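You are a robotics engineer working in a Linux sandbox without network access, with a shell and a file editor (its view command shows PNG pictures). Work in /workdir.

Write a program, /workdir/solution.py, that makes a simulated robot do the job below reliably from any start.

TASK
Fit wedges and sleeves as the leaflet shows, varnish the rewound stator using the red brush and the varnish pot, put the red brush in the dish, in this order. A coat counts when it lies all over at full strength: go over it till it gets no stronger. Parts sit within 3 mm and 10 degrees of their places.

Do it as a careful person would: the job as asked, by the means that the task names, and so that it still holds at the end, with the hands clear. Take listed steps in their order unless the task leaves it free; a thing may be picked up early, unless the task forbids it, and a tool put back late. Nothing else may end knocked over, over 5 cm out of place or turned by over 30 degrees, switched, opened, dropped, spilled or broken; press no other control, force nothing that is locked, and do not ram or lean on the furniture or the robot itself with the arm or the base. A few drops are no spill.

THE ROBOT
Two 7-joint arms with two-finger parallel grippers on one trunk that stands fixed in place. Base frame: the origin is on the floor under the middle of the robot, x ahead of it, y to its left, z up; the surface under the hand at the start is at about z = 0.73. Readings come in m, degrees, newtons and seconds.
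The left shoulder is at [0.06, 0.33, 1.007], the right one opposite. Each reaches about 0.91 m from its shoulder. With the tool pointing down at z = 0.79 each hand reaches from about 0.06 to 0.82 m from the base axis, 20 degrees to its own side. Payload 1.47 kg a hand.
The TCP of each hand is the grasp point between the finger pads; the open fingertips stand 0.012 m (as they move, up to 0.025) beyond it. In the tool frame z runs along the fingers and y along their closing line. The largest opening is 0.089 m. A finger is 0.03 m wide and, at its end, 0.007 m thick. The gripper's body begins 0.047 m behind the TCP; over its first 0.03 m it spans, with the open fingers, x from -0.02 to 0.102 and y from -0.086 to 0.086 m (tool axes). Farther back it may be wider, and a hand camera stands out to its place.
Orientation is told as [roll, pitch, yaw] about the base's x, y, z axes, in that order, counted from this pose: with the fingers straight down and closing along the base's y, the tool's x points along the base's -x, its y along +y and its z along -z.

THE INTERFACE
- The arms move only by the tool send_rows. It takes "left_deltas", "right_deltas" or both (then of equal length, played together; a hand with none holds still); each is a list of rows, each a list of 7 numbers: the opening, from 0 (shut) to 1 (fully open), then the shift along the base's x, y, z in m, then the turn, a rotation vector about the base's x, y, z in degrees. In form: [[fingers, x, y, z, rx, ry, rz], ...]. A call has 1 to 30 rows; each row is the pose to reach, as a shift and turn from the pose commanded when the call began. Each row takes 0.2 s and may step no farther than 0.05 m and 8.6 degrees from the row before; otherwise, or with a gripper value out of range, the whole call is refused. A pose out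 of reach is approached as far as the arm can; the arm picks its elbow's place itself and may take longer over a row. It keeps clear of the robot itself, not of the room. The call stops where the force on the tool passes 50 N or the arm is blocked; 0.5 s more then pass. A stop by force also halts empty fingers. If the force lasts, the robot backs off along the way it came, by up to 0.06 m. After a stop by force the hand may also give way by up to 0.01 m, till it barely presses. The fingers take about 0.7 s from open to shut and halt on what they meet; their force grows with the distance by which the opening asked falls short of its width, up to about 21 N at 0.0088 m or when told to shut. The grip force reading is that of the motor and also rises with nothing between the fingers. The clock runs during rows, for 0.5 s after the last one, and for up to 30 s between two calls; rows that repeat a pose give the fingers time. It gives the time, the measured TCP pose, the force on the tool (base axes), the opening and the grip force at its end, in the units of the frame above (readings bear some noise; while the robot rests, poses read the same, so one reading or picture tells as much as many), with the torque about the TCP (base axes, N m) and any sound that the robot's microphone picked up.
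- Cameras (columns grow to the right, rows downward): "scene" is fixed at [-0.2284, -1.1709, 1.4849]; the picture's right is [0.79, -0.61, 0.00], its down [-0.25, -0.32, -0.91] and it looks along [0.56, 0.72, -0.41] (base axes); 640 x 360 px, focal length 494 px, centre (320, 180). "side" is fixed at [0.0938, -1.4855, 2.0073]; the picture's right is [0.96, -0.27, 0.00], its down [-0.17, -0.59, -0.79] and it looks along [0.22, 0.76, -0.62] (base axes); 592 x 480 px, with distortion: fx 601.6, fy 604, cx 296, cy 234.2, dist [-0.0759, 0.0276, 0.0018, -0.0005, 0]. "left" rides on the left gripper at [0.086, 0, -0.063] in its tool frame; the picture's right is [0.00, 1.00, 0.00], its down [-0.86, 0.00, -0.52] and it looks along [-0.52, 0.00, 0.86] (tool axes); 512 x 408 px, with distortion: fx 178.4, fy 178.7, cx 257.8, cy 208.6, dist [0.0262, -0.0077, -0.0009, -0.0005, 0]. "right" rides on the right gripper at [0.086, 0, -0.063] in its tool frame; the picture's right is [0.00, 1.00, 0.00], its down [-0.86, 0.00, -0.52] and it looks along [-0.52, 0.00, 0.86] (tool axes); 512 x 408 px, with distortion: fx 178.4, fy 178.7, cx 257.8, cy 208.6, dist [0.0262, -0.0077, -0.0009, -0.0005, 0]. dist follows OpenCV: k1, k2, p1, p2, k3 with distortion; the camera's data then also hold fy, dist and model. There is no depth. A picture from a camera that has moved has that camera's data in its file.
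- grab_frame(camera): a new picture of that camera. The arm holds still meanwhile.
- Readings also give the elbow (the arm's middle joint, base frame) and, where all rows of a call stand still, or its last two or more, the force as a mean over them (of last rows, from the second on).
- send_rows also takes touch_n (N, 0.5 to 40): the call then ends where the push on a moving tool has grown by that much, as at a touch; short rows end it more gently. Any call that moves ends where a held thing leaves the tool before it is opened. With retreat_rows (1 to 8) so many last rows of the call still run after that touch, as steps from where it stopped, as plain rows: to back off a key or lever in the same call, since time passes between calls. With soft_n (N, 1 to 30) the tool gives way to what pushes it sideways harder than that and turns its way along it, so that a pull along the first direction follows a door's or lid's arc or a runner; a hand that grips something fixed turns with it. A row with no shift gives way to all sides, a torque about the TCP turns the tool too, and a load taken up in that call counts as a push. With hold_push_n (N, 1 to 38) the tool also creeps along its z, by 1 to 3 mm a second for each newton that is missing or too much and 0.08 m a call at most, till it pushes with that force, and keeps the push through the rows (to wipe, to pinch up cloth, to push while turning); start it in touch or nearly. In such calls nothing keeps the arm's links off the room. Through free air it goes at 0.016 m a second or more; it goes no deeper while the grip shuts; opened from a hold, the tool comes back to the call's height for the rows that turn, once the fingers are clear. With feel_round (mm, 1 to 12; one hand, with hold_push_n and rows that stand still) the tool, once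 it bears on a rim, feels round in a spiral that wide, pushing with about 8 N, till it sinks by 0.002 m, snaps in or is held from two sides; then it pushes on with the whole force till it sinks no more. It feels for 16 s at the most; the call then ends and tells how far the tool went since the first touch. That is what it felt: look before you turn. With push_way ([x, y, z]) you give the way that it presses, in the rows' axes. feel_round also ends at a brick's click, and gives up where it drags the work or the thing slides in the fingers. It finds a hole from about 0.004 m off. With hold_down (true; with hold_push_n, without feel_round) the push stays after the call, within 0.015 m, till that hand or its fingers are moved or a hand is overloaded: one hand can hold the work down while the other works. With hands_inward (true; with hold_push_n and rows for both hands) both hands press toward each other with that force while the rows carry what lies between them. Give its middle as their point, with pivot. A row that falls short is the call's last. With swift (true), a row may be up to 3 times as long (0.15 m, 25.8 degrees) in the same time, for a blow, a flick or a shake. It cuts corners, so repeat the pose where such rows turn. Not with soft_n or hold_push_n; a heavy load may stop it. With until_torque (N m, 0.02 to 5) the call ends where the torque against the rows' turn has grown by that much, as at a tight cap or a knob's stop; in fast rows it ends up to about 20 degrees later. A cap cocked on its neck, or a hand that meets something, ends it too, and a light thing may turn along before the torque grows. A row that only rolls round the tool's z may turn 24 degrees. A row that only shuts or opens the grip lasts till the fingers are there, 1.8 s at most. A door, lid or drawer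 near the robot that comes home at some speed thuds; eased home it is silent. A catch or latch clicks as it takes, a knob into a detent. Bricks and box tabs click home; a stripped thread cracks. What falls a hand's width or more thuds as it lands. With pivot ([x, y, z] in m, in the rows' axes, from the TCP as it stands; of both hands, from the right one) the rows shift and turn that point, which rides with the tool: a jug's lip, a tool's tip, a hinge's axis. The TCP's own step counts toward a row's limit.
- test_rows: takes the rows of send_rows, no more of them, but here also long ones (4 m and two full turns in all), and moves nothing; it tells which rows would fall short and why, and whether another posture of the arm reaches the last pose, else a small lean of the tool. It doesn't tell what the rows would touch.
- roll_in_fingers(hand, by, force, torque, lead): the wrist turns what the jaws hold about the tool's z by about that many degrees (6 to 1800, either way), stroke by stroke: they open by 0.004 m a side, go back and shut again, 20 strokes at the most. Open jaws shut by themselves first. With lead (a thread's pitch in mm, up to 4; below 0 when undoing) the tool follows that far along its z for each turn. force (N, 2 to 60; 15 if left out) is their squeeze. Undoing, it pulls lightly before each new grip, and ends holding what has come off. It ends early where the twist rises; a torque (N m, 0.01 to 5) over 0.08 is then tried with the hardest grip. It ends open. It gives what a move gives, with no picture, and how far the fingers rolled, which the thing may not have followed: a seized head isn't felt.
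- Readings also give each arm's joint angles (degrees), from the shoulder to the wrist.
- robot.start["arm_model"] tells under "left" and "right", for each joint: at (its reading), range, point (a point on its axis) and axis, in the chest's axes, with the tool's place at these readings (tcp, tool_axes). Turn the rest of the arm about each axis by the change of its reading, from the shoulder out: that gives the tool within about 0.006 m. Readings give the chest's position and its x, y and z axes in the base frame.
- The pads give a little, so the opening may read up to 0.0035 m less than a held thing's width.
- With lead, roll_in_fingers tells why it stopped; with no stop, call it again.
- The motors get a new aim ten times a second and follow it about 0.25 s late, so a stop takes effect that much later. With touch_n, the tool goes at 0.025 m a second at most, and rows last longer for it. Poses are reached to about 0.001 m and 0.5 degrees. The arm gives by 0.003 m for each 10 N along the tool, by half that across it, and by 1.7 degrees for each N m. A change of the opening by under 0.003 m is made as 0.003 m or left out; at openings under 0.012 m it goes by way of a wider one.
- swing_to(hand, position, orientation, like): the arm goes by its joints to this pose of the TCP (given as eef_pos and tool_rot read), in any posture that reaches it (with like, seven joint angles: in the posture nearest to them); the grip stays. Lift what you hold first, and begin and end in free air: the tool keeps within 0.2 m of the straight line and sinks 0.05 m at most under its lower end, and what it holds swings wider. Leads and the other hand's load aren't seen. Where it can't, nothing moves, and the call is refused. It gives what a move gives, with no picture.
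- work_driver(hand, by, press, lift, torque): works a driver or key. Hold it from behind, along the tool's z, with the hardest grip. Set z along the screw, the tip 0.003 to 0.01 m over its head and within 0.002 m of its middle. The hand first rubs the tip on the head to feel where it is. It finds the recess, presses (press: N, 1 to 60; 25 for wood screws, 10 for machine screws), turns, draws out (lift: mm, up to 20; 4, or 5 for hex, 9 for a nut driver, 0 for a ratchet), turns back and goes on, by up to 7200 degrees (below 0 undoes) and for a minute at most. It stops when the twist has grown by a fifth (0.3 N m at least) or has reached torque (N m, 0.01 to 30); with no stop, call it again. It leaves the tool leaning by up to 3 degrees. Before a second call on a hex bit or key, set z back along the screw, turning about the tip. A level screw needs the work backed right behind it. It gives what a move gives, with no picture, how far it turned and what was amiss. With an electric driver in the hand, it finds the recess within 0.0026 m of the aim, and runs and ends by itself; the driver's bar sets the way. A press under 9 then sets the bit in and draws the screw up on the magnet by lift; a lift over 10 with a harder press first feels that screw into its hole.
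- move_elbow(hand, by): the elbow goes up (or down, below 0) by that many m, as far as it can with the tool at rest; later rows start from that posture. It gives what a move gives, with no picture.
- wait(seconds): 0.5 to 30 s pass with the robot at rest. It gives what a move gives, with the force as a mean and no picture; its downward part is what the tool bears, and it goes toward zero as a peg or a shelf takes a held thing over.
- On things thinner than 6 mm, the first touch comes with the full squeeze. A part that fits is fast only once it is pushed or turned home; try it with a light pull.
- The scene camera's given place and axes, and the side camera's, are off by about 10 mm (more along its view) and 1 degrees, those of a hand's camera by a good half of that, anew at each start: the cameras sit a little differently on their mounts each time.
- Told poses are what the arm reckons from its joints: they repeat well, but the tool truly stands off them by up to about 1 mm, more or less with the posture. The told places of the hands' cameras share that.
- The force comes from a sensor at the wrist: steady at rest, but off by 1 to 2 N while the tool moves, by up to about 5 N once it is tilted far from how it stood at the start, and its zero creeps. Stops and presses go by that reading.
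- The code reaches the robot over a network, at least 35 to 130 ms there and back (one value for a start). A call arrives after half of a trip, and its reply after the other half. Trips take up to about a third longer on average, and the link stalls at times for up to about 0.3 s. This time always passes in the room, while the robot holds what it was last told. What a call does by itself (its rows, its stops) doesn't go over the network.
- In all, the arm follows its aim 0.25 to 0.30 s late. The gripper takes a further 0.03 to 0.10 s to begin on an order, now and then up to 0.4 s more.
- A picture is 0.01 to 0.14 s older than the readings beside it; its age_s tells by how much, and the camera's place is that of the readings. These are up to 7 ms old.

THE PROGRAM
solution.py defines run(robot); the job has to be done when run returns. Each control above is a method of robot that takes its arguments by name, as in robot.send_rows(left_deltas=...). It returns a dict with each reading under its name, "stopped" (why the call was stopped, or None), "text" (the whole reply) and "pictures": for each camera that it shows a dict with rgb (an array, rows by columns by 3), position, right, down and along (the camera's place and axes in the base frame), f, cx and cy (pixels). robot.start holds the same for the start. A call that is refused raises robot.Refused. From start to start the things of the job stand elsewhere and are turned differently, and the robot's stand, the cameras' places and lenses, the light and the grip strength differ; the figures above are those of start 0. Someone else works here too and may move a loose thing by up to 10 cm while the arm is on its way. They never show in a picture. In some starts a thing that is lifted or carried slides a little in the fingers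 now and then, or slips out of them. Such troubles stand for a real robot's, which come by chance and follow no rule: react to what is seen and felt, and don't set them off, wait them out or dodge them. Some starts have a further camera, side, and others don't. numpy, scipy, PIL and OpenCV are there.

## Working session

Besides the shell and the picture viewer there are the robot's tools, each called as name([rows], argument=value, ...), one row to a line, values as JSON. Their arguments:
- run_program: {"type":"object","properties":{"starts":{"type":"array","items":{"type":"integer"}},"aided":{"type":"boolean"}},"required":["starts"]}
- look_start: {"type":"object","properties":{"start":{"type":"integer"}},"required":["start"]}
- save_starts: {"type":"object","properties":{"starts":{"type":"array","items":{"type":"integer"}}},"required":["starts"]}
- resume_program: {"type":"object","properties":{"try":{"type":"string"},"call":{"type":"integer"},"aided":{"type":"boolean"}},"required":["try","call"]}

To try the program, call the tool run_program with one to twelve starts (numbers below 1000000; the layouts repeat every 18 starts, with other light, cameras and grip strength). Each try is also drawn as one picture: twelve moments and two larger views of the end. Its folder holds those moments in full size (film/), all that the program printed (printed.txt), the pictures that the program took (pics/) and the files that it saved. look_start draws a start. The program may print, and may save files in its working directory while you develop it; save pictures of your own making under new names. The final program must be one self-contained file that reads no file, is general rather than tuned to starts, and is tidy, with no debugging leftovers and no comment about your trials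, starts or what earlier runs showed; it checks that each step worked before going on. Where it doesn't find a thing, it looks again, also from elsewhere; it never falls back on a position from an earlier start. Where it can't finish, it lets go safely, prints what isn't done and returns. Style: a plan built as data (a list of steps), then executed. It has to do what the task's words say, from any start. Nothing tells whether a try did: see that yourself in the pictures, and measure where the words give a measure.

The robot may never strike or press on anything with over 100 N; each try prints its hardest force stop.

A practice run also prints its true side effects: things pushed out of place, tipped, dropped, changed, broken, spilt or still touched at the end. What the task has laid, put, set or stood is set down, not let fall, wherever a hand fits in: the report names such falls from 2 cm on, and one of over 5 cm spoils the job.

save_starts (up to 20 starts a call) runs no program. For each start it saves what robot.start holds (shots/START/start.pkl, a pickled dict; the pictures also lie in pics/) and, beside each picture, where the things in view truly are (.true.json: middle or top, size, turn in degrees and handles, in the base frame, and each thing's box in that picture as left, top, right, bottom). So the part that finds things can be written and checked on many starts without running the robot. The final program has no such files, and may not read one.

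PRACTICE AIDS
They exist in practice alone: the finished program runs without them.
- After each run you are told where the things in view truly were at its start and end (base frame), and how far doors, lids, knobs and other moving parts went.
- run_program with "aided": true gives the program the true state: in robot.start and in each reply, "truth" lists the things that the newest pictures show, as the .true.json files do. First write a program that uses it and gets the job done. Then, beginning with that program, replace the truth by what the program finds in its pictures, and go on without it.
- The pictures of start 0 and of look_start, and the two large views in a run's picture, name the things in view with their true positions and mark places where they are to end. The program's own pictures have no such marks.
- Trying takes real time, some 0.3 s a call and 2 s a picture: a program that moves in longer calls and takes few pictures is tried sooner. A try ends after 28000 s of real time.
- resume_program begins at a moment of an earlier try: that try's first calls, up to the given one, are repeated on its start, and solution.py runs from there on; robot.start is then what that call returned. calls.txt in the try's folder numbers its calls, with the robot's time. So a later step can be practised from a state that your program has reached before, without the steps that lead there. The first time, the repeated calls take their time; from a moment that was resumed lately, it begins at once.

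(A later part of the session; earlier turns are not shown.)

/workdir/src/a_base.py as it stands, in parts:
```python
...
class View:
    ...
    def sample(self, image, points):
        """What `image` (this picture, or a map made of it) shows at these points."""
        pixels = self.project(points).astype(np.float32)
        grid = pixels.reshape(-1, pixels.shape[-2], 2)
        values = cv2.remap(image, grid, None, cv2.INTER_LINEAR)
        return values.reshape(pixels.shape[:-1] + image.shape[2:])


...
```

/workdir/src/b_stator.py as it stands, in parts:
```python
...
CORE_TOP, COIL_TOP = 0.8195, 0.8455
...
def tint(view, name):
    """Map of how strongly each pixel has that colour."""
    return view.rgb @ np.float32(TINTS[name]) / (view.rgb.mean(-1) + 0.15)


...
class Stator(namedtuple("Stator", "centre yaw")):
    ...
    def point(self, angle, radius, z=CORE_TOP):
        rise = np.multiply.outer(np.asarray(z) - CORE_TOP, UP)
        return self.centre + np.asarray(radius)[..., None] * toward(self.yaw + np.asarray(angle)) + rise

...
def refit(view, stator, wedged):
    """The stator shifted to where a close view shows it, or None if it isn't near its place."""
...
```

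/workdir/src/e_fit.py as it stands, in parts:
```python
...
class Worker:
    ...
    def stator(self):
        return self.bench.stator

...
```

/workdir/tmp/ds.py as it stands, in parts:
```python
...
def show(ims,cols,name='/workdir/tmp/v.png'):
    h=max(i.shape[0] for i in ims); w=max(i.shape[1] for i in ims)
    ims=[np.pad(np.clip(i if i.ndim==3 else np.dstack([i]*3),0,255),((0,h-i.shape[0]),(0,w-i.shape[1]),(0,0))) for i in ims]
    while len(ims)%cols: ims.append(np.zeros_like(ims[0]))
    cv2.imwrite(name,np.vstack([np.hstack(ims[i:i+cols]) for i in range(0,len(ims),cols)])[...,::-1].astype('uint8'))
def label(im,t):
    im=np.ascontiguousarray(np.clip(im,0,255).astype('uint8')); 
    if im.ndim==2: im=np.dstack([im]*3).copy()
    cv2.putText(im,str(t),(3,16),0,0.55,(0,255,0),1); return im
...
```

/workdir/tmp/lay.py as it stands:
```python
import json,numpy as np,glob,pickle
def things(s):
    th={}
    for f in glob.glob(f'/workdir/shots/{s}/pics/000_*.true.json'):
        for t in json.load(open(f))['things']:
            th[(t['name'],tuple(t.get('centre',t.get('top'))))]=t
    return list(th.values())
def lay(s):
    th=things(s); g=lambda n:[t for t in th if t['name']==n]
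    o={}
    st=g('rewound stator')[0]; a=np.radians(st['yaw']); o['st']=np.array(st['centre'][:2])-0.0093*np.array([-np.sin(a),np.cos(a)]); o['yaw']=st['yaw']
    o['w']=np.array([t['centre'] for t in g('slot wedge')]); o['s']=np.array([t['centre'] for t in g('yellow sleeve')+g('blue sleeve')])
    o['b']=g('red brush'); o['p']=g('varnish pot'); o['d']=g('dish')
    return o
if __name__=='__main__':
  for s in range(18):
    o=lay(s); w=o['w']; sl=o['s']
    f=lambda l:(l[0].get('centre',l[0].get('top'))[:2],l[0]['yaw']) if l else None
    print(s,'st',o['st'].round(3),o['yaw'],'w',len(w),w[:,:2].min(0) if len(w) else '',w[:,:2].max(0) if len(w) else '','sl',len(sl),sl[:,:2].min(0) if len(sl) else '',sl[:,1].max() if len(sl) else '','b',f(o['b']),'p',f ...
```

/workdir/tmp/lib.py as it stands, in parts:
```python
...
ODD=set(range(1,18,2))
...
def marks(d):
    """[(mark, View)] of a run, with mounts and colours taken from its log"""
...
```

View /workdir/tmp/v.png

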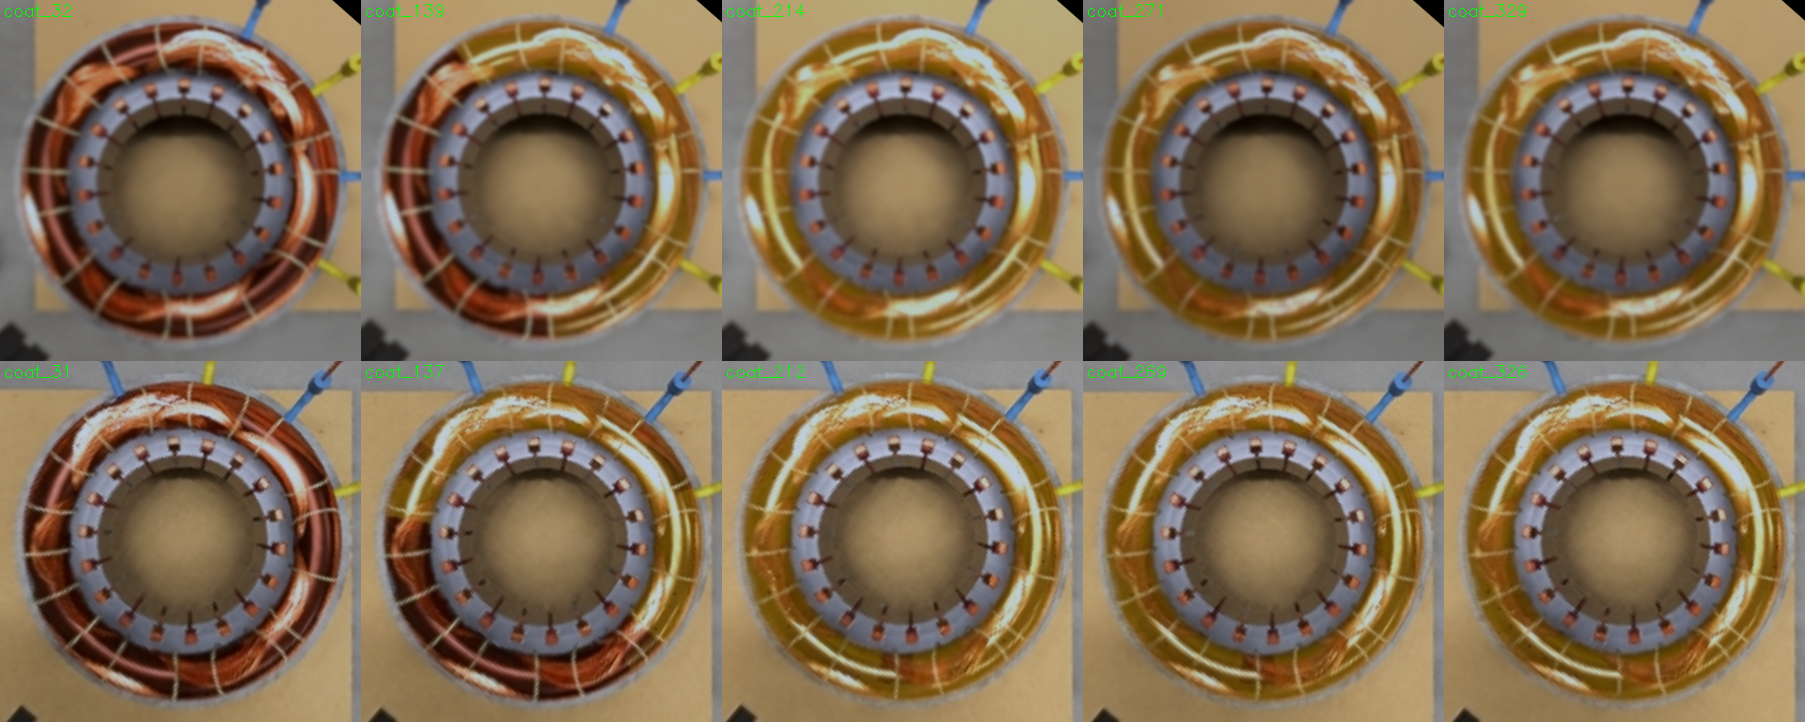

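```bash
cd /workdir/tmp; cat > c3.py <<'E'
from lib import *
ims=[]
for d in sys.argv[1:]:
    M,st,log=marks(d); base=None
    for m,v in M:
        if m.startswith('coat'):
            s=refit(v,st,ODD) or st
            g=s.point(np.arange(0,360,.25)[None,:],np.arange(.088,.05,-.0005)[:,None],COIL_TOP)
            ref=v.sample(v.rgb,s.point(np.arange(0,360,1.)[None,:],np.array([.048,.052,.056])[:,None])).reshape(-1,3).mean(0)
            im=v.sample(v.rgb,g)
            if base is None: base=im; r0=ref
            im=im*r0/ref
            print(m,ref.round(2))
            x=(im[...,1]-im[...,2])
            ims.append(label(x*300,m))
show(ims,1)
E
python c3.py /workdir/runs/025_start0 /workdir/runs/025_start16 /workdir/runs/024_start3
```

```text
coat_32 [0.79 0.72 0.76]
coat_139 [0.83 0.76 0.81]
coat_214 [0.88 0.81 0.85]
coat_271 [0.76 0.69 0.73]
coat_329 [0.79 0.72 0.77]
coat_31 [0.85 0.79 0.83]
coat_137 [0.89 0.82 0.86]
coat_212 [0.92 0.86 0.9 ]
coat_269 [0.91 0.84 0.89]
coat_326 [0.91 0.85 0.89]
coat_32 [1.   0.93 0.99]
coat_132 [0.97 0.91 0.96]
coat_173 [0.97 0.91 0.97]
coat_214 [0.99 0.92 0.98]
coat_255 [0.98 0.91 0.97]
```

View /workdir/tmp/v.png

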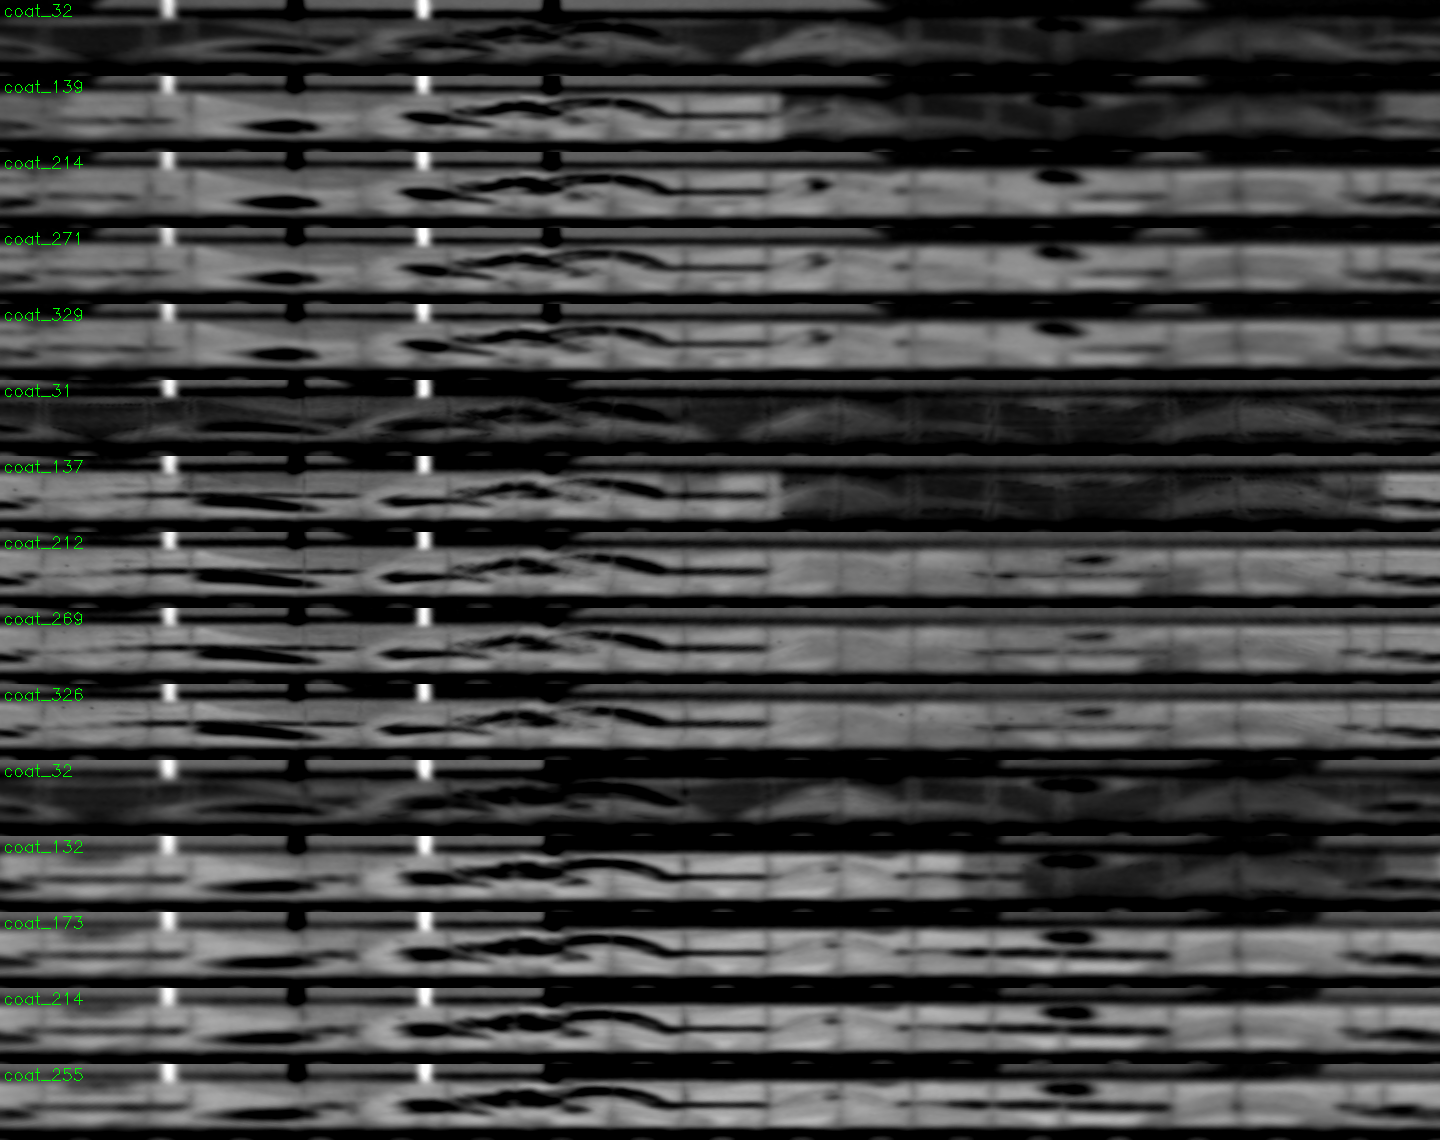

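```bash
cd /workdir; cat >> src/d_things.py <<'E'


def coat_strength(view, stator):
    """How amber each field of the coils' top is (24 round by 2 across); glare is left out."""
    angles = (np.arange(24)[:, None] * 15.0 + np.linspace(2, 13, 12))[:, None, :, None]
    radii = (np.array([0.0635, 0.075])[:, None] + np.linspace(-0.004, 0.004, 9))[None, :, None, :]
    points = stator.point(angles, radii, COIL_TOP)
    colours = view.sample(view.rgb, points).reshape(24, 2, -1, 3)
    core = view.sample(view.rgb, stator.point(np.arange(360.0), np.array([[0.048], [0.052], [0.056]]))).mean((0, 1))
    amber = (colours[..., 1] - colours[..., 2] * core[1] / core[2]) / core[1]
    dull = colours[..., 1] <= np.median(colours[..., 1], 2)[..., None]
    return (amber * dull).sum(2) / dull.sum(2)
E
cd tmp; cat > c4.py <<'E'
from lib import *
np.set_printoptions(linewidth=200)
for d in sys.argv[1:]:
    M,st,log=marks(d); prev=None
    for m,v in M:
        if m.startswith('coat'):
            s=refit(v,st,ODD) or st
            c=coat_strength(v,s)
            print(m.ljust(9),*[f'{x*100:3.0f}' for x in c[:,0]],'|',*[f'{x*100:3.0f}' for x in c[:,1]], '' if prev is None else f'gain {(c-prev).max():.3f} {(c-prev).min():.3f} {np.median(c-prev):.3f}')
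            prev=c
E
python c4.py /workdir/runs/025_start0 /workdir/runs/025_start16 /workdir/runs/024_start3
cat > c5.py <<'E'
from lib import *
for d in sorted(glob.glob('/workdir/runs/02[45]*')):
    M,st,log=marks(d)
    for m,v in M:
        if m.split('_')[0] in('held','dipped','painted'):
            dat=log[v.p['call']+1][1].get('_data')
            if not dat: continue
            t=dat[0]['true']; pos,ax=v.hand
            lean=np.degrees(np.arctan2(ax[2,0],-ax[2,2])); hl=lean+90-t['tilt']
            c=(t['centre']-pos)@ax; cam=(v.position-pos)@ax
            ang=np.arange(15,75,.1); dirs=np.stack([-np.sin(np.radians(ang)),0*ang,np.cos(np.radians(ang))],-1)
            pts=cam*[1,0,1]+dirs[:,None]*0.13+np.linspace(-.002,.002,5)[:,None]*[0,1,0]
            red=v.sample(tint(v,'red'),pos+pts@ax.T).mean(1)
            ins=np.flatnonzero(red>0.3)
            if len(ins)==0: print(m,'none'); continue
            dn=np.array([-np.sin(np.radians(hl)),0,np.cos(np.radians(hl))]); up=np.array([-dn[2],0,dn[0]])
            A=lambda p: np.degrees(np.arctan2(-(p-cam)[0],(p-cam)[2]))
            print(d[-8:],m,f'hl {hl:.0f}',(c*1000).round(1),'seen',ang[ins[[0,-1]]].round(1),len(ins),f'model {A(c-.078*dn+0.0*up):.1f} {A(c+.021*dn+.006*up):.1f}',red[ins].mean().round(2),red[ins].min().round(2))
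E
python c5.py
```

```text
coat_32    27   8  22  36  32  24  21  33  37  26  27  23  21  33  34  21  20  13   9  20  19  18  29  28 |  15  12  13  12  21  29  28  30  23   5  18  16  12  17  15  10  14  16  21  12  17  17  12  13 
coat_139   44  55  46  62  48  61  60  56  62  67  61  60  65  33  34  21  20  13   8  21  21  18  29  41 |  45  59  59  62  50  50  49  57  53  39  46  63  66  17  16  10  14  16  21  13  18  17  13  42 gain 0.547 -0.009 0.211
coat_214   46  55  47  61  42  62  60  57  61  66  61  58  65  70  63  57  56  63  65  47  51  47  51  40 |  52  58  59  61  49  48  49  56  52  38  45  62  66  59  59  64  61  46  59  60  53  55  61  60 gain 0.565 -0.052 0.013
coat_271   48  54  48  63  49  62  62  58  62  67  63  61  67  72  64  58  57  65  65  47  49  52  52  41 |  53  60  60  63  50  48  50  57  54  40  47  63  67  60  60  66  63  48  61  61  54  57  62  60 gain 0.065 -0.013 0.013
coat_329   49  55  47  62  48  63  61  58  61  67  62  59  65  71  63  58  56  64  65  49  53  52  51  44 |  53  58  59  62  50  48  49  57  53  37  47  62  66  60  60  65  62  47  60  60  53  55  62  60 gain 0.034 -0.030 -0.006
coat_31    26   7  23  27  28  22  20  30  31  22  26  24  17  15  15  11  15   9   7  19  15  12  24  25 |  11  11  13  12  21  25  24  28  22   7  17  14  11  16  13   8   9  15  14   9  15  17  12  12 
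coat_137   48  56  54  55  39  55  58  57  55  62  57  57  58  16  16  11  14  10   7  19  17  14  25  45 |  55  54  57  38  37  45  46  55  49  41  44  39  59  16  13   9   9  17  16  10  15  17  28  59 gain 0.493 -0.006 0.209
coat_212   48  56  53  54  38  54  57  57  55  63  58  58  59  56  50  46  43  52  55  32  50  48  47  43 |  56  54  57  59  48  46  46  54  49  40  44  53  61  56  53  58  49  44  44  51  54  57  57  59 gain 0.489 -0.017 0.015
coat_269   49  57  53  53  36  56  57  55  55  62  58  59  59  55  50  45  42  53  53  33  48  48  48  44 |  54  55  57  59  48  44  47  53  48  39  45  55  61  56  53  58  50  45  45  52  53  56  57  59 gain 0.023 -0.022 -0.001
coat_326   48  56  54  55  38  55  58  58  55  63  59  58  58  57  50  46  42  54  55  44  48  48  48  46 |  55  54  56  60  49  46  45  53  49  38  44  54  60  56  54  57  50  45  46  55  52  56  57  58 gain 0.109 -0.018 0.003
coat_32    25  10  22  28  23  22  21  27  31  24  25  21  17  23  27  22  19  12   8  18  16  14  26  22 |  12  12  14  11  19  23  23  27  20   3  18  15  10  14  12   9  13  16  19  11  15  15  12  12 
coat_132   41  53  48  53  35  46  54  51  54  58  54  54  57  58  53  49  34  12   8  17  17  16  25  27 |  52  46  57  55  47  44  45  52  46  34  43  55  59  54  54  59  34  17  19  11  16  15  13  30 gain 0.496 -0.013 0.251
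coat_173   41  53  47  53  35  47  54  52  53  58  54  54  58  58  53  51  49  58  58  44  48  47  47  35 |  53  46  56  55  50  47  45  53  47  35  43  55  59  54  54  60  57  44  50  54  51  54  54  58 gain 0.498 -0.007 0.005
coat_214   42  53  47  52  33  45  53  53  53  58  54  54  57  60  53  50  50  58  59  42  47  45  47  34 |  53  46  56  55  50  46  45  52  47  36  44  55  58  55  55  60  57  45  50  53  51  52  54  57 gain 0.013 -0.023 -0.000
coat_255   42  52  46  53  35  47  54  53  54  59  55  54  58  59  53  51  50  58  59  44  48  46  44  34 |  53  46  55  56  49  47  45  54  47  37  45  55  59  54  54  60  57  45  50  54  51  51  54  58 gain 0.024 -0.022 0.003
4_start0 held_80 hl 70 [-38.1  -0.1  39.7] seen [32.5 53.8] 188 model 32.7 53.0 0.58 0.3
4_start0 dipped_97 hl 70 [-40.3   0.6  38.8] seen [32.2 53.5] 141 model 35.2 54.1 0.49 0.31
painted_122 none
dipped_142 none
_start16 held_82 hl 90 [-46.    0.2  19.8] seen [36.  65.2] 260 model 36.8 65.1 0.61 0.3
_start16 dipped_100 hl 90 [-48.3  -3.5  21.1] seen [35.8 64.9] 245 model 37.8 65.3 0.5 0.3
_start16 painted_119 hl 102 [-46.3  -1.6  11.2] seen [34.2 68.9] 348 model 35.8 69.1 0.63 0.31
_start16 dipped_141 hl 102 [-46.1  -2.   11. ] seen [34.3 68.7] 345 model 35.6 69.1 0.5 0.32
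4_start3 held_83 hl 90 [-48.1   1.2  19.9] seen [34.4 62.1] 278 model 35.1 61.9 0.6 0.35
4_start3 dipped_103 hl 90 [-49.3  -0.2  18.4] seen [28. 62.] 264 model 36.1 62.6 0.48 0.3
4_start3 painted_123 hl 89 [-49.2  -0.3  18.5] seen [34.2 62. ] 279 model 36.2 62.3 0.6 0.36
4_start3 dipped_143 hl 90 [-49.1  -0.1  18.1] seen [34.3 62.1] 248 model 36.1 62.6 0.5 0.3
4_start3 painted_165 hl 90 [-49.5  -0.   18.3] seen [34.4 62.1] 267 model 36.2 62.6 0.5 0.3
4_start3 dipped_184 hl 89 [-48.8  -0.2  18.6] seen [34.2 61.8] 239 model 36.0 62.2 0.5 0.3
4_start3 painted_205 hl 89 [-49.5  -0.6  18.9] seen [34.2 62. ] 279 model 36.4 62.3 0.6 0.34
4_start3 dipped_225 hl 89 [-49.6  -0.1  18.4] seen [34.2 61.9] 240 model 36.3 62.4 0.5 0.3
4_start3 painted_247 hl 89 [-48.7  -0.7  18.5] seen [34.4 62. ] 265 model 36.5 62.5 0.5 0.3
5_start0 held_80 hl 80 [-41.9  -1.   29.7] seen [31.9 57.7] 230 model 32.1 57.2 0.61 0.31
5_start0 dipped_97 hl 80 [-43.6  -0.2  29.3] seen [31.6 57.4] 194 model 33.8 58.0 0.51 0.3
5_start0 painted_130 hl 81 [-44.2   0.5  28.5] seen [31.3 57.9] 267 model 33.6 58.3 0.56 0.32
5_start0 dipped_150 hl 81 [-44.1  -0.3  28.2] seen [31.5 57.9] 207 model 33.9 58.6 0.5 0.3
5_start0 painted_205 hl 82 [-43.8   0.2  27.9] seen [31.1 58.2] 272 model 33.3 58.6 0.55 0.31
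5_start0 dipped_225 hl 82 [-43.4   0.1  26.9] seen [31.3 67.5] 214 model 33.3 58.8 0.49 0.3
5_start0 painted_263 hl 84 [-43.3  -0.1  26.3] seen [30.8 58.8] 281 model 32.7 59.2 0.58 0.33
5_start0 dipped_282 hl 84 [-43.9  -0.5  25.2] seen [31.  68.2] 230 model 32.9 59.5 0.51 0.3
5_start0 painted_320 hl 85 [-42.4   0.4  25.2] seen [30.  58.8] 289 model 31.8 59.3 0.58 0.34
_start16 held_82 hl 90 [-46.7   2.1  19.5] seen [36.4 65.2] 252 model 37.3 65.4 0.61 0.31
_start16 dipped_100 hl 90 [-48.8  -2.3  21.2] seen [36.5 65.2] 239 model 38.6 65.6 0.49 0.3
_start16 painted_127 hl 90 [-49.1  -1.8  19.8] seen [35.9 65.3] 295 model 38.6 65.7 0.58 0.34
_start16 dipped_149 hl 91 [-48.6  -2.8  20.1] seen [36.4 65.3] 239 model 38.5 66.0 0.5 0.3
_start16 painted_203 hl 92 [-49.5  -1.7  19.1] seen [35.8 65.8] 275 model 38.4 66.3 0.52 0.3
_start16 dipped_224 hl 92 [-49.   -2.5  18.9] seen [36.2 65.8] 242 model 38.6 66.5 0.51 0.3
_start16 painted_259 hl 93 [-48.9  -2.9  18.2] seen [35.6 66.1] 306 model 37.9 66.5 0.59 0.32
_start16 dipped_281 hl 93 [-48.3  -3.2  18.6] seen [35.7 65.9] 258 model 37.7 66.4 0.5 0.3
_start16 painted_317 hl 93 [-48.7  -1.8  18.2] seen [35.6 66.2] 298 model 37.9 66.6 0.51 0.3
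```

```bash
cd /workdir; cat b.sh; wc -l src/*; cat src/a_base.py
```

```text
#!/bin/bash
cd /workdir/src; cat [a-w]_*.py $1 dev.py > ../solution.py; python -m py_compile ../solution.py
  329 src/a_base.py
  234 src/b_stator.py
  128 src/c_rods.py
   77 src/d_things.py
   50 src/dev.py
  251 src/e_fit.py
  209 src/f_paint.py
   35 src/x_collect.py
   33 src/x_paint.py
   11 src/x_run1.py
   16 src/x_run2.py
   21 src/x_torque.py
 1394 total
"""Wedge, sleeve and varnish a rewound stator.

The left hand fits the wedges and sleeves, the right hand works the brush.
All things are found in the pictures of the two hand cameras.
Lengths are in metres and angles in degrees, in the robot's base frame.
"""
from collections import namedtuple

import cv2
import numpy as np
from numpy.lib.stride_tricks import sliding_window_view
from scipy.optimize import least_squares, linear_sum_assignment
from scipy.spatial.transform import Rotation

# ------------------------------------------------------------------ the robot
SHOULDER = {"left": np.array([0.06, 0.33, 1.007]), "right": np.array([0.06, -0.33, 1.007])}
WRIST_BEHIND, WRIST_ASIDE = 0.247, 0.076    # the wrist's centre, from the TCP
UPPER_ARM, UPPER_ARM_KINK, FOREARM, FOREARM_KINK = 0.2977, 10.16, 0.3512, 12.75
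STRETCH_RANGE = (0.24, 0.632)               # usable distance from shoulder to wrist
FULL_GAP = 0.0887
FINGERTIP, FINGER_HALF = 0.0245, 0.015      # end of the shut fingers beyond the TCP; half their width
CAMERA_IN_TOOL = np.array([0.086, 0.0, -0.063])
CAMERA_AXES_IN_TOOL = np.array([[0.0, 1.0, 0.0], [-0.856, 0.0, -0.517], [-0.517, 0.0, 0.856]]).T
UP = np.array([0.0, 0.0, 1.0])


class Trouble(Exception):
    """A step did not go as planned."""


# ------------------------------------------------------------------- geometry
def wrap(angle):
    return (angle + 180.0) % 360.0 - 180.0


def unit(vector):
    return vector / np.linalg.norm(vector, axis=-1, keepdims=True)


def toward(azimuth):
    """Level unit vector(s) in that direction."""
    a = np.radians(azimuth)
    return np.stack([np.cos(a), np.sin(a), np.zeros_like(a)], -1)


def azimuth_of(vector):
    return np.degrees(np.arctan2(vector[..., 1], vector[..., 0]))


def at_height(point, z):
    return np.array([point[0], point[1], z])


def level_distance(a, b):
    return np.linalg.norm((np.asarray(a) - b)[..., :2], axis=-1)


def tool_axes(heading, lean):
    """Tool axes (columns) with the camera toward `heading` and the fingers leaning that way."""
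    return Rotation.from_euler("ZY", [heading, -lean], degrees=True).as_matrix() * [1, -1, -1]


class Pose(namedtuple("Pose", "position heading lean")):
    """A pose of the TCP in which the fingers close along a level line."""

    @property
    def axes(self):
        return tool_axes(self.heading, self.lean)

    @property
    def roll_pitch_yaw(self):
        return [0.0, float(self.lean), float(wrap(self.heading + 180.0))]

    @classmethod
    def putting(cls, in_tool, place, heading, lean):
        """The pose that brings the tool point `in_tool` to `place`."""
        return cls(place - tool_axes(heading, lean) @ in_tool, heading, lean)

    def shifted(self, shift):
        return self._replace(position=self.position + shift)

    def to_base(self, in_tool):
        return self.position + in_tool @ self.axes.T


def gripper_boxes(gap):
    """Low and high corners, in the tool frame, of boxes that hold the gripper."""
    half = gap / 2
    boxes = [[(-FINGER_HALF, -half - 0.008, 0.012), (FINGER_HALF, half + 0.008, FINGERTIP)],
             [(-FINGER_HALF, -half - 0.013, -0.016), (FINGER_HALF, half + 0.013, 0.012)],
             [(-FINGER_HALF, -half - 0.035, -0.03), (FINGER_HALF, half + 0.035, -0.016)],
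             [(-FINGER_HALF, -half / 1.5 - 0.058, -0.047), (FINGER_HALF, half / 1.5 + 0.058, -0.03)],
             [(-0.036, -0.056, -0.25), (0.036, 0.056, -0.047)],
             [(-0.055, -0.02, -0.12), (0.0, 0.02, -0.078)],
             [(0.0, -0.025, -0.10), (0.107, 0.025, -0.063)]]
    return np.moveaxis(np.array(boxes), 1, 0)


def clearance(pose, gap, obstacles):
    """Least distance between the gripper and these points."""
    low, high = gripper_boxes(gap)
    points = ((obstacles - pose.position) @ pose.axes)[:, None]
    return np.linalg.norm(np.maximum(0, np.maximum(low - points, points - high)), axis=-1).min()


def corner(a, b, opposite):
    """The angle between the sides a and b of a triangle."""
    return np.degrees(np.arccos(np.clip((a * a + b * b - opposite ** 2) / (2 * a * b), -1, 1)))


# Distance from shoulder to wrist, the angles of the wrist's three joints, and all seven joints as they read.
Posture = namedtuple("Posture", "stretch bend swivel twist joints")


# ------------------------------------------------------------------- pictures
class View:
    """One picture of a hand camera. Colours are scaled so that the table reads about (1, 1, 1)."""

    def __init__(self, picture, mount, gap, table_colour):
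        self.rgb = (picture["rgb"] / table_colour).astype(np.float32)
        self.matrix = np.array([[picture["f"], 0, picture["cx"]],
                                [0, picture.get("fy", picture["f"]), picture["cy"]], [0, 0, 1]])
        self.distortion = np.array(picture.get("dist", np.zeros(5)), float)
        axes = np.array([picture["right"], picture["down"], picture["along"]]).T
        self.told = np.array(picture["position"]), Rotation.from_matrix(axes).as_matrix()
        self.gap = gap
        self.remount(mount)
        self.clear = self.clear_of_gripper()

    def clear_of_gripper(self):
        """1 where the picture shows the room, 0 where it may show the gripper."""
        clear = np.ones(self.rgb.shape[:2], np.float32)
        position, axes = self.told
        half, end = self.gap / 2, FINGERTIP - 0.0125 * (self.gap / FULL_GAP) ** 2
        for side in (-1, 1):
            inner = side * (half - 0.002) if self.gap > 0.012 else 0.0
            outlines = [[(inner, end + 0.002), (side * (half + 0.010), end + 0.002),
                         (side * (half + 0.017), 0.012), (side * (half + 0.017), -0.02), (inner, -0.02)],
                        [(inner, -0.008), (side * (half + 0.02), -0.008), (side * (half / 1.5 + 0.062), -0.036),
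                         (side * (half / 1.5 + 0.062), -0.05), (0.0, -0.05)],
                        [(0.0, -0.04), (side * 0.1, -0.04), (side * 0.1, -0.06), (0.0, -0.06)]]
            for outline in outlines:
                corners = np.array([(x, y, z) for x in (-0.017, 0.018) for y, z in outline])
                pixels = self.project(position + (corners - CAMERA_IN_TOOL) @ CAMERA_AXES_IN_TOOL @ axes.T)
                cv2.fillConvexPoly(clear, cv2.convexHull(np.round(pixels).astype(np.int32)), 0)
        return cv2.erode(clear, np.ones((7, 7)), borderValue=0)

    def remount(self, mount):
        """`mount`: the camera's shift and turn (radians) from its told place, in its own axes."""
        position, axes = self.told
        self.position = position + axes @ mount[:3]
        self.axes = axes @ Rotation.from_rotvec(mount[3:]).as_matrix()

    def project(self, points):
        local = (points - self.position) @ self.axes
        depth = np.maximum(local[..., 2], 1e-3)
        x, y = np.clip(local[..., 0] / depth, -1.9, 1.9), np.clip(local[..., 1] / depth, -1.9, 1.9)
        k1, k2, p1, p2, k3 = self.distortion
        r2 = x * x + y * y
        radial = 1 + r2 * (k1 + r2 * (k2 + r2 * k3))
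        u = x * radial + 2 * p1 * x * y + p2 * (r2 + 2 * x * x)
        v = y * radial + 2 * p2 * x * y + p1 * (r2 + 2 * y * y)
        return np.stack([u, v], -1) * np.diag(self.matrix)[:2] + self.matrix[:2, 2]

    def ray(self, pixel):
        flat = cv2.undistortPoints(np.array([[pixel]], float), self.matrix, self.distortion)[0, 0]
        return unit(self.axes @ np.append(flat, 1.0))

    def sample(self, image, points):
        """What `image` (this picture, or a map made of it) shows at these points."""
        pixels = self.project(points).astype(np.float32)
        grid = pixels.reshape(-1, pixels.shape[-2], 2)
        values = cv2.remap(image, grid, None, cv2.INTER_LINEAR)
        return values.reshape(pixels.shape[:-1] + image.shape[2:])


# --------------------------------------------------------------------- motion
class Arm:
    ROW_SHIFT, ROW_TURN = 0.045, 8.0

    def __init__(self, robot, side):
        self.robot, self.side = robot, side
        self.mount, self.table_colour = np.zeros(6), np.ones(3)
        self.read(robot.start)
        self.opening = self.gap

    def read(self, reply):
        """Takes over the readings of a reply and returns why the call was stopped, if it was."""
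        turn = Rotation.from_euler("xyz", reply[self.side + "_tool_rot"], degrees=True)
        self.position = np.array(reply[self.side + "_eef_pos"])
        self.axes = turn.as_matrix() * [-1, 1, -1]
        self.force = np.array(reply[self.side + "_force"])
        self.gap = reply[self.side + "_finger_gap"]
        return reply["stopped"]

    @property
    def pose(self):
        lean = np.degrees(np.arctan2(self.axes[2, 0], -self.axes[2, 2]))
        return Pose(self.position, azimuth_of(self.axes[:, 1]) + 90.0, lean)

    def to_base(self, in_tool):
        return self.position + in_tool @ self.axes.T

    def outward(self, point):
        return azimuth_of(point - SHOULDER[self.side])

    def posture(self, pose):
        """How the arm stands at this pose with its elbow up."""
        shoulder, axes = SHOULDER[self.side], pose.axes
        along = axes[:, 2]
        behind = pose.position - WRIST_BEHIND * along - shoulder
        forearm = toward(azimuth_of(behind))
        for _ in range(4):
            across = unit(forearm - (forearm @ along) * along + 1e-9)
            wrist = behind - WRIST_ASIDE * across
            stretch, plane = np.linalg.norm(wrist), azimuth_of(wrist)
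            rise = np.degrees(np.arcsin(wrist[2] / stretch))
            slope = np.radians(rise - corner(stretch, FOREARM, UPPER_ARM) - FOREARM_KINK)
            forearm = np.cos(slope) * toward(plane) + np.sin(slope) * UP
        left = toward(plane + 90.0)
        bend = np.degrees(np.arccos(np.clip(forearm @ along, -1, 1)))
        swivel = np.degrees(np.arctan2(along @ left, along @ np.cross(left, forearm)))
        twist = np.degrees(np.arctan2(across @ axes[:, 1], across @ axes[:, 0]))
        mirror = 1.0 if self.side == "right" else -1.0
        joints = [mirror * plane, 90.0 - rise - corner(stretch, UPPER_ARM, FOREARM) - UPPER_ARM_KINK, 0.0,
                  180.0 - corner(UPPER_ARM, FOREARM, stretch) + UPPER_ARM_KINK + FOREARM_KINK,
                  mirror * swivel, bend, -mirror * twist]
        return Posture(stretch, bend, swivel, twist, np.array(joints))

    def slack(self, pose):
        """How far the pose is from the arm's limits: about 1 where it is easy, below 0 where it is out of bounds."""
        stretch, bend, swivel, twist, _ = self.posture(pose)
        return min((STRETCH_RANGE[1] + 0.008 - stretch) / 0.035, (stretch - STRETCH_RANGE[0] + 0.015) / 0.06,
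                   (bend - 14) / 22, (124 - abs(swivel)) / 30, (170 - abs(twist)) / 42)

    def within_reach(self, pose):
        """The pose, drawn toward the shoulder as far as needed."""
        while (self.posture(pose).stretch > STRETCH_RANGE[1]
               and level_distance(pose.position, SHOULDER[self.side]) > 0.3):
            pose = pose.shifted(-0.004 * toward(self.outward(pose.position)))
        return pose

    def path(self, start, end, step=ROW_SHIFT, turn_step=ROW_TURN):
        """Poses in even steps from `start` to `end`; the wrist turns the way its joint allows."""
        turn = wrap(end.heading - start.heading)
        turn += 360.0 * np.round((self.posture(end).twist - self.posture(start).twist - turn) / 360.0)
        tilt, shift = end.lean - start.lean, end.position - start.position
        count = int(max(np.linalg.norm(shift) / step, np.hypot(turn, tilt) / turn_step)) + 1
        return [Pose(start.position + t * shift, start.heading + t * turn, start.lean + t * tilt)
                for t in np.arange(1, count + 1) / count]

    def rows(self, poses):
        opening = float(np.clip(self.opening / FULL_GAP, 0, 1))
        return [[opening, *(pose.position - self.position).tolist(),
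                 *Rotation.from_matrix(pose.axes @ self.axes.T).as_rotvec(degrees=True).tolist()]
                for pose in poses]

    def send(self, rows, **options):
        return self.read(self.robot.send_rows(**{self.side + "_deltas": rows}, **options))

    def stay(self, count=2):
        """Holds the pose for some rows, as the fingers go to their opening."""
        return self.send([[float(np.clip(self.opening / FULL_GAP, 0, 1))] + [0.0] * 6] * count)

    def set_fingers(self, opening):
        self.opening = opening
        self.stay(4)

    def move(self, *waypoints, row_shift=ROW_SHIFT):
        """Goes through the waypoints in free air."""
        waypoints = list(waypoints)
        for _ in range(4 * len(waypoints) + 4):
            legs = [self.path(a, b, row_shift) for a, b in zip([self.pose] + waypoints, waypoints)]
            rows = self.rows(sum(legs, []) + waypoints[-1:])
            askew = np.array(self.rows([self.pose])[0][4:])
            if np.linalg.norm(askew) > 0.55:
                count = int(np.linalg.norm(askew) / self.ROW_TURN) + 1
                legs[0] = [self.pose] * count + legs[0]
                rows = [rows[0][:1] + [0.0] * 3 + (askew * (k + 1) / count).tolist() for k in range(count)] + rows
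            count = min(30, sum(np.cumprod([abs(row[6]) < 160 for row in rows])))
            stopped = self.send(rows[:count])
            if stopped:
                raise Trouble(stopped)
            if count == len(rows):
                break
            passed = np.searchsorted(np.cumsum([len(leg) for leg in legs]), count, "right")
            waypoints = waypoints[min(passed, len(waypoints) - 1):]
        last = self.rows(waypoints[-1:])[0]
        if np.linalg.norm(last[1:4]) > 0.006 or np.linalg.norm(last[4:]) > 3:
            raise Trouble(f"the {self.side} arm does not get to its pose")

    def travel(self, *waypoints):
        """Goes far, high over the things, by the joints: so the elbow stays up and off the walls."""
        for waypoint in waypoints:
            for pose in self.path(self.pose, waypoint, 0.14, 50.0):
                pose = self.within_reach(pose)
                try:
                    stopped = self.read(self.robot.swing_to(
                        hand=self.side, position=pose.position.tolist(), orientation=pose.roll_pitch_yaw,
                        like=self.posture(pose).joints.tolist()))
                except self.robot.Refused as refusal:
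                    stopped = str(refusal)
                if stopped:
                    raise Trouble(stopped)

    def settle(self, pose, point=np.zeros(3), within=0.0005):
        """Corrects what a move has left, till the tool point `point` stands where the pose has it."""
        for _ in range(3):
            if level_distance(self.position + self.axes @ point, pose.to_base(point)) < within:
                return
            self.move(pose)

    def feel_along(self, shift, force):
        """Goes slowly by `shift`; true if a touch ended that."""
        count = min(30, int(np.linalg.norm(shift) / 0.001) + 1)
        opening = float(np.clip(self.opening / FULL_GAP, 0, 1))
        rows = [[opening, *(shift * (k + 1) / count).tolist(), 0.0, 0.0, 0.0] for k in range(count)]
        return bool(self.send(rows, touch_n=force))

    def look(self):
        picture = self.robot.grab_frame(camera=self.side)["pictures"][self.side]
        return View(picture, self.mount, self.gap, self.table_colour)

    def pose_to_see(self, target, height, twist, lean, slant=12.0):
        """A pose with the camera at `height` and `target` in the part of the picture that the fingers leave free."""
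        heading = self.outward(target) + twist
        camera = at_height(target, height) + (height - target[2]) * np.tan(np.radians(slant - lean)) * toward(heading)
        return self.within_reach(Pose.putting(CAMERA_IN_TOOL, camera, heading, lean))
```

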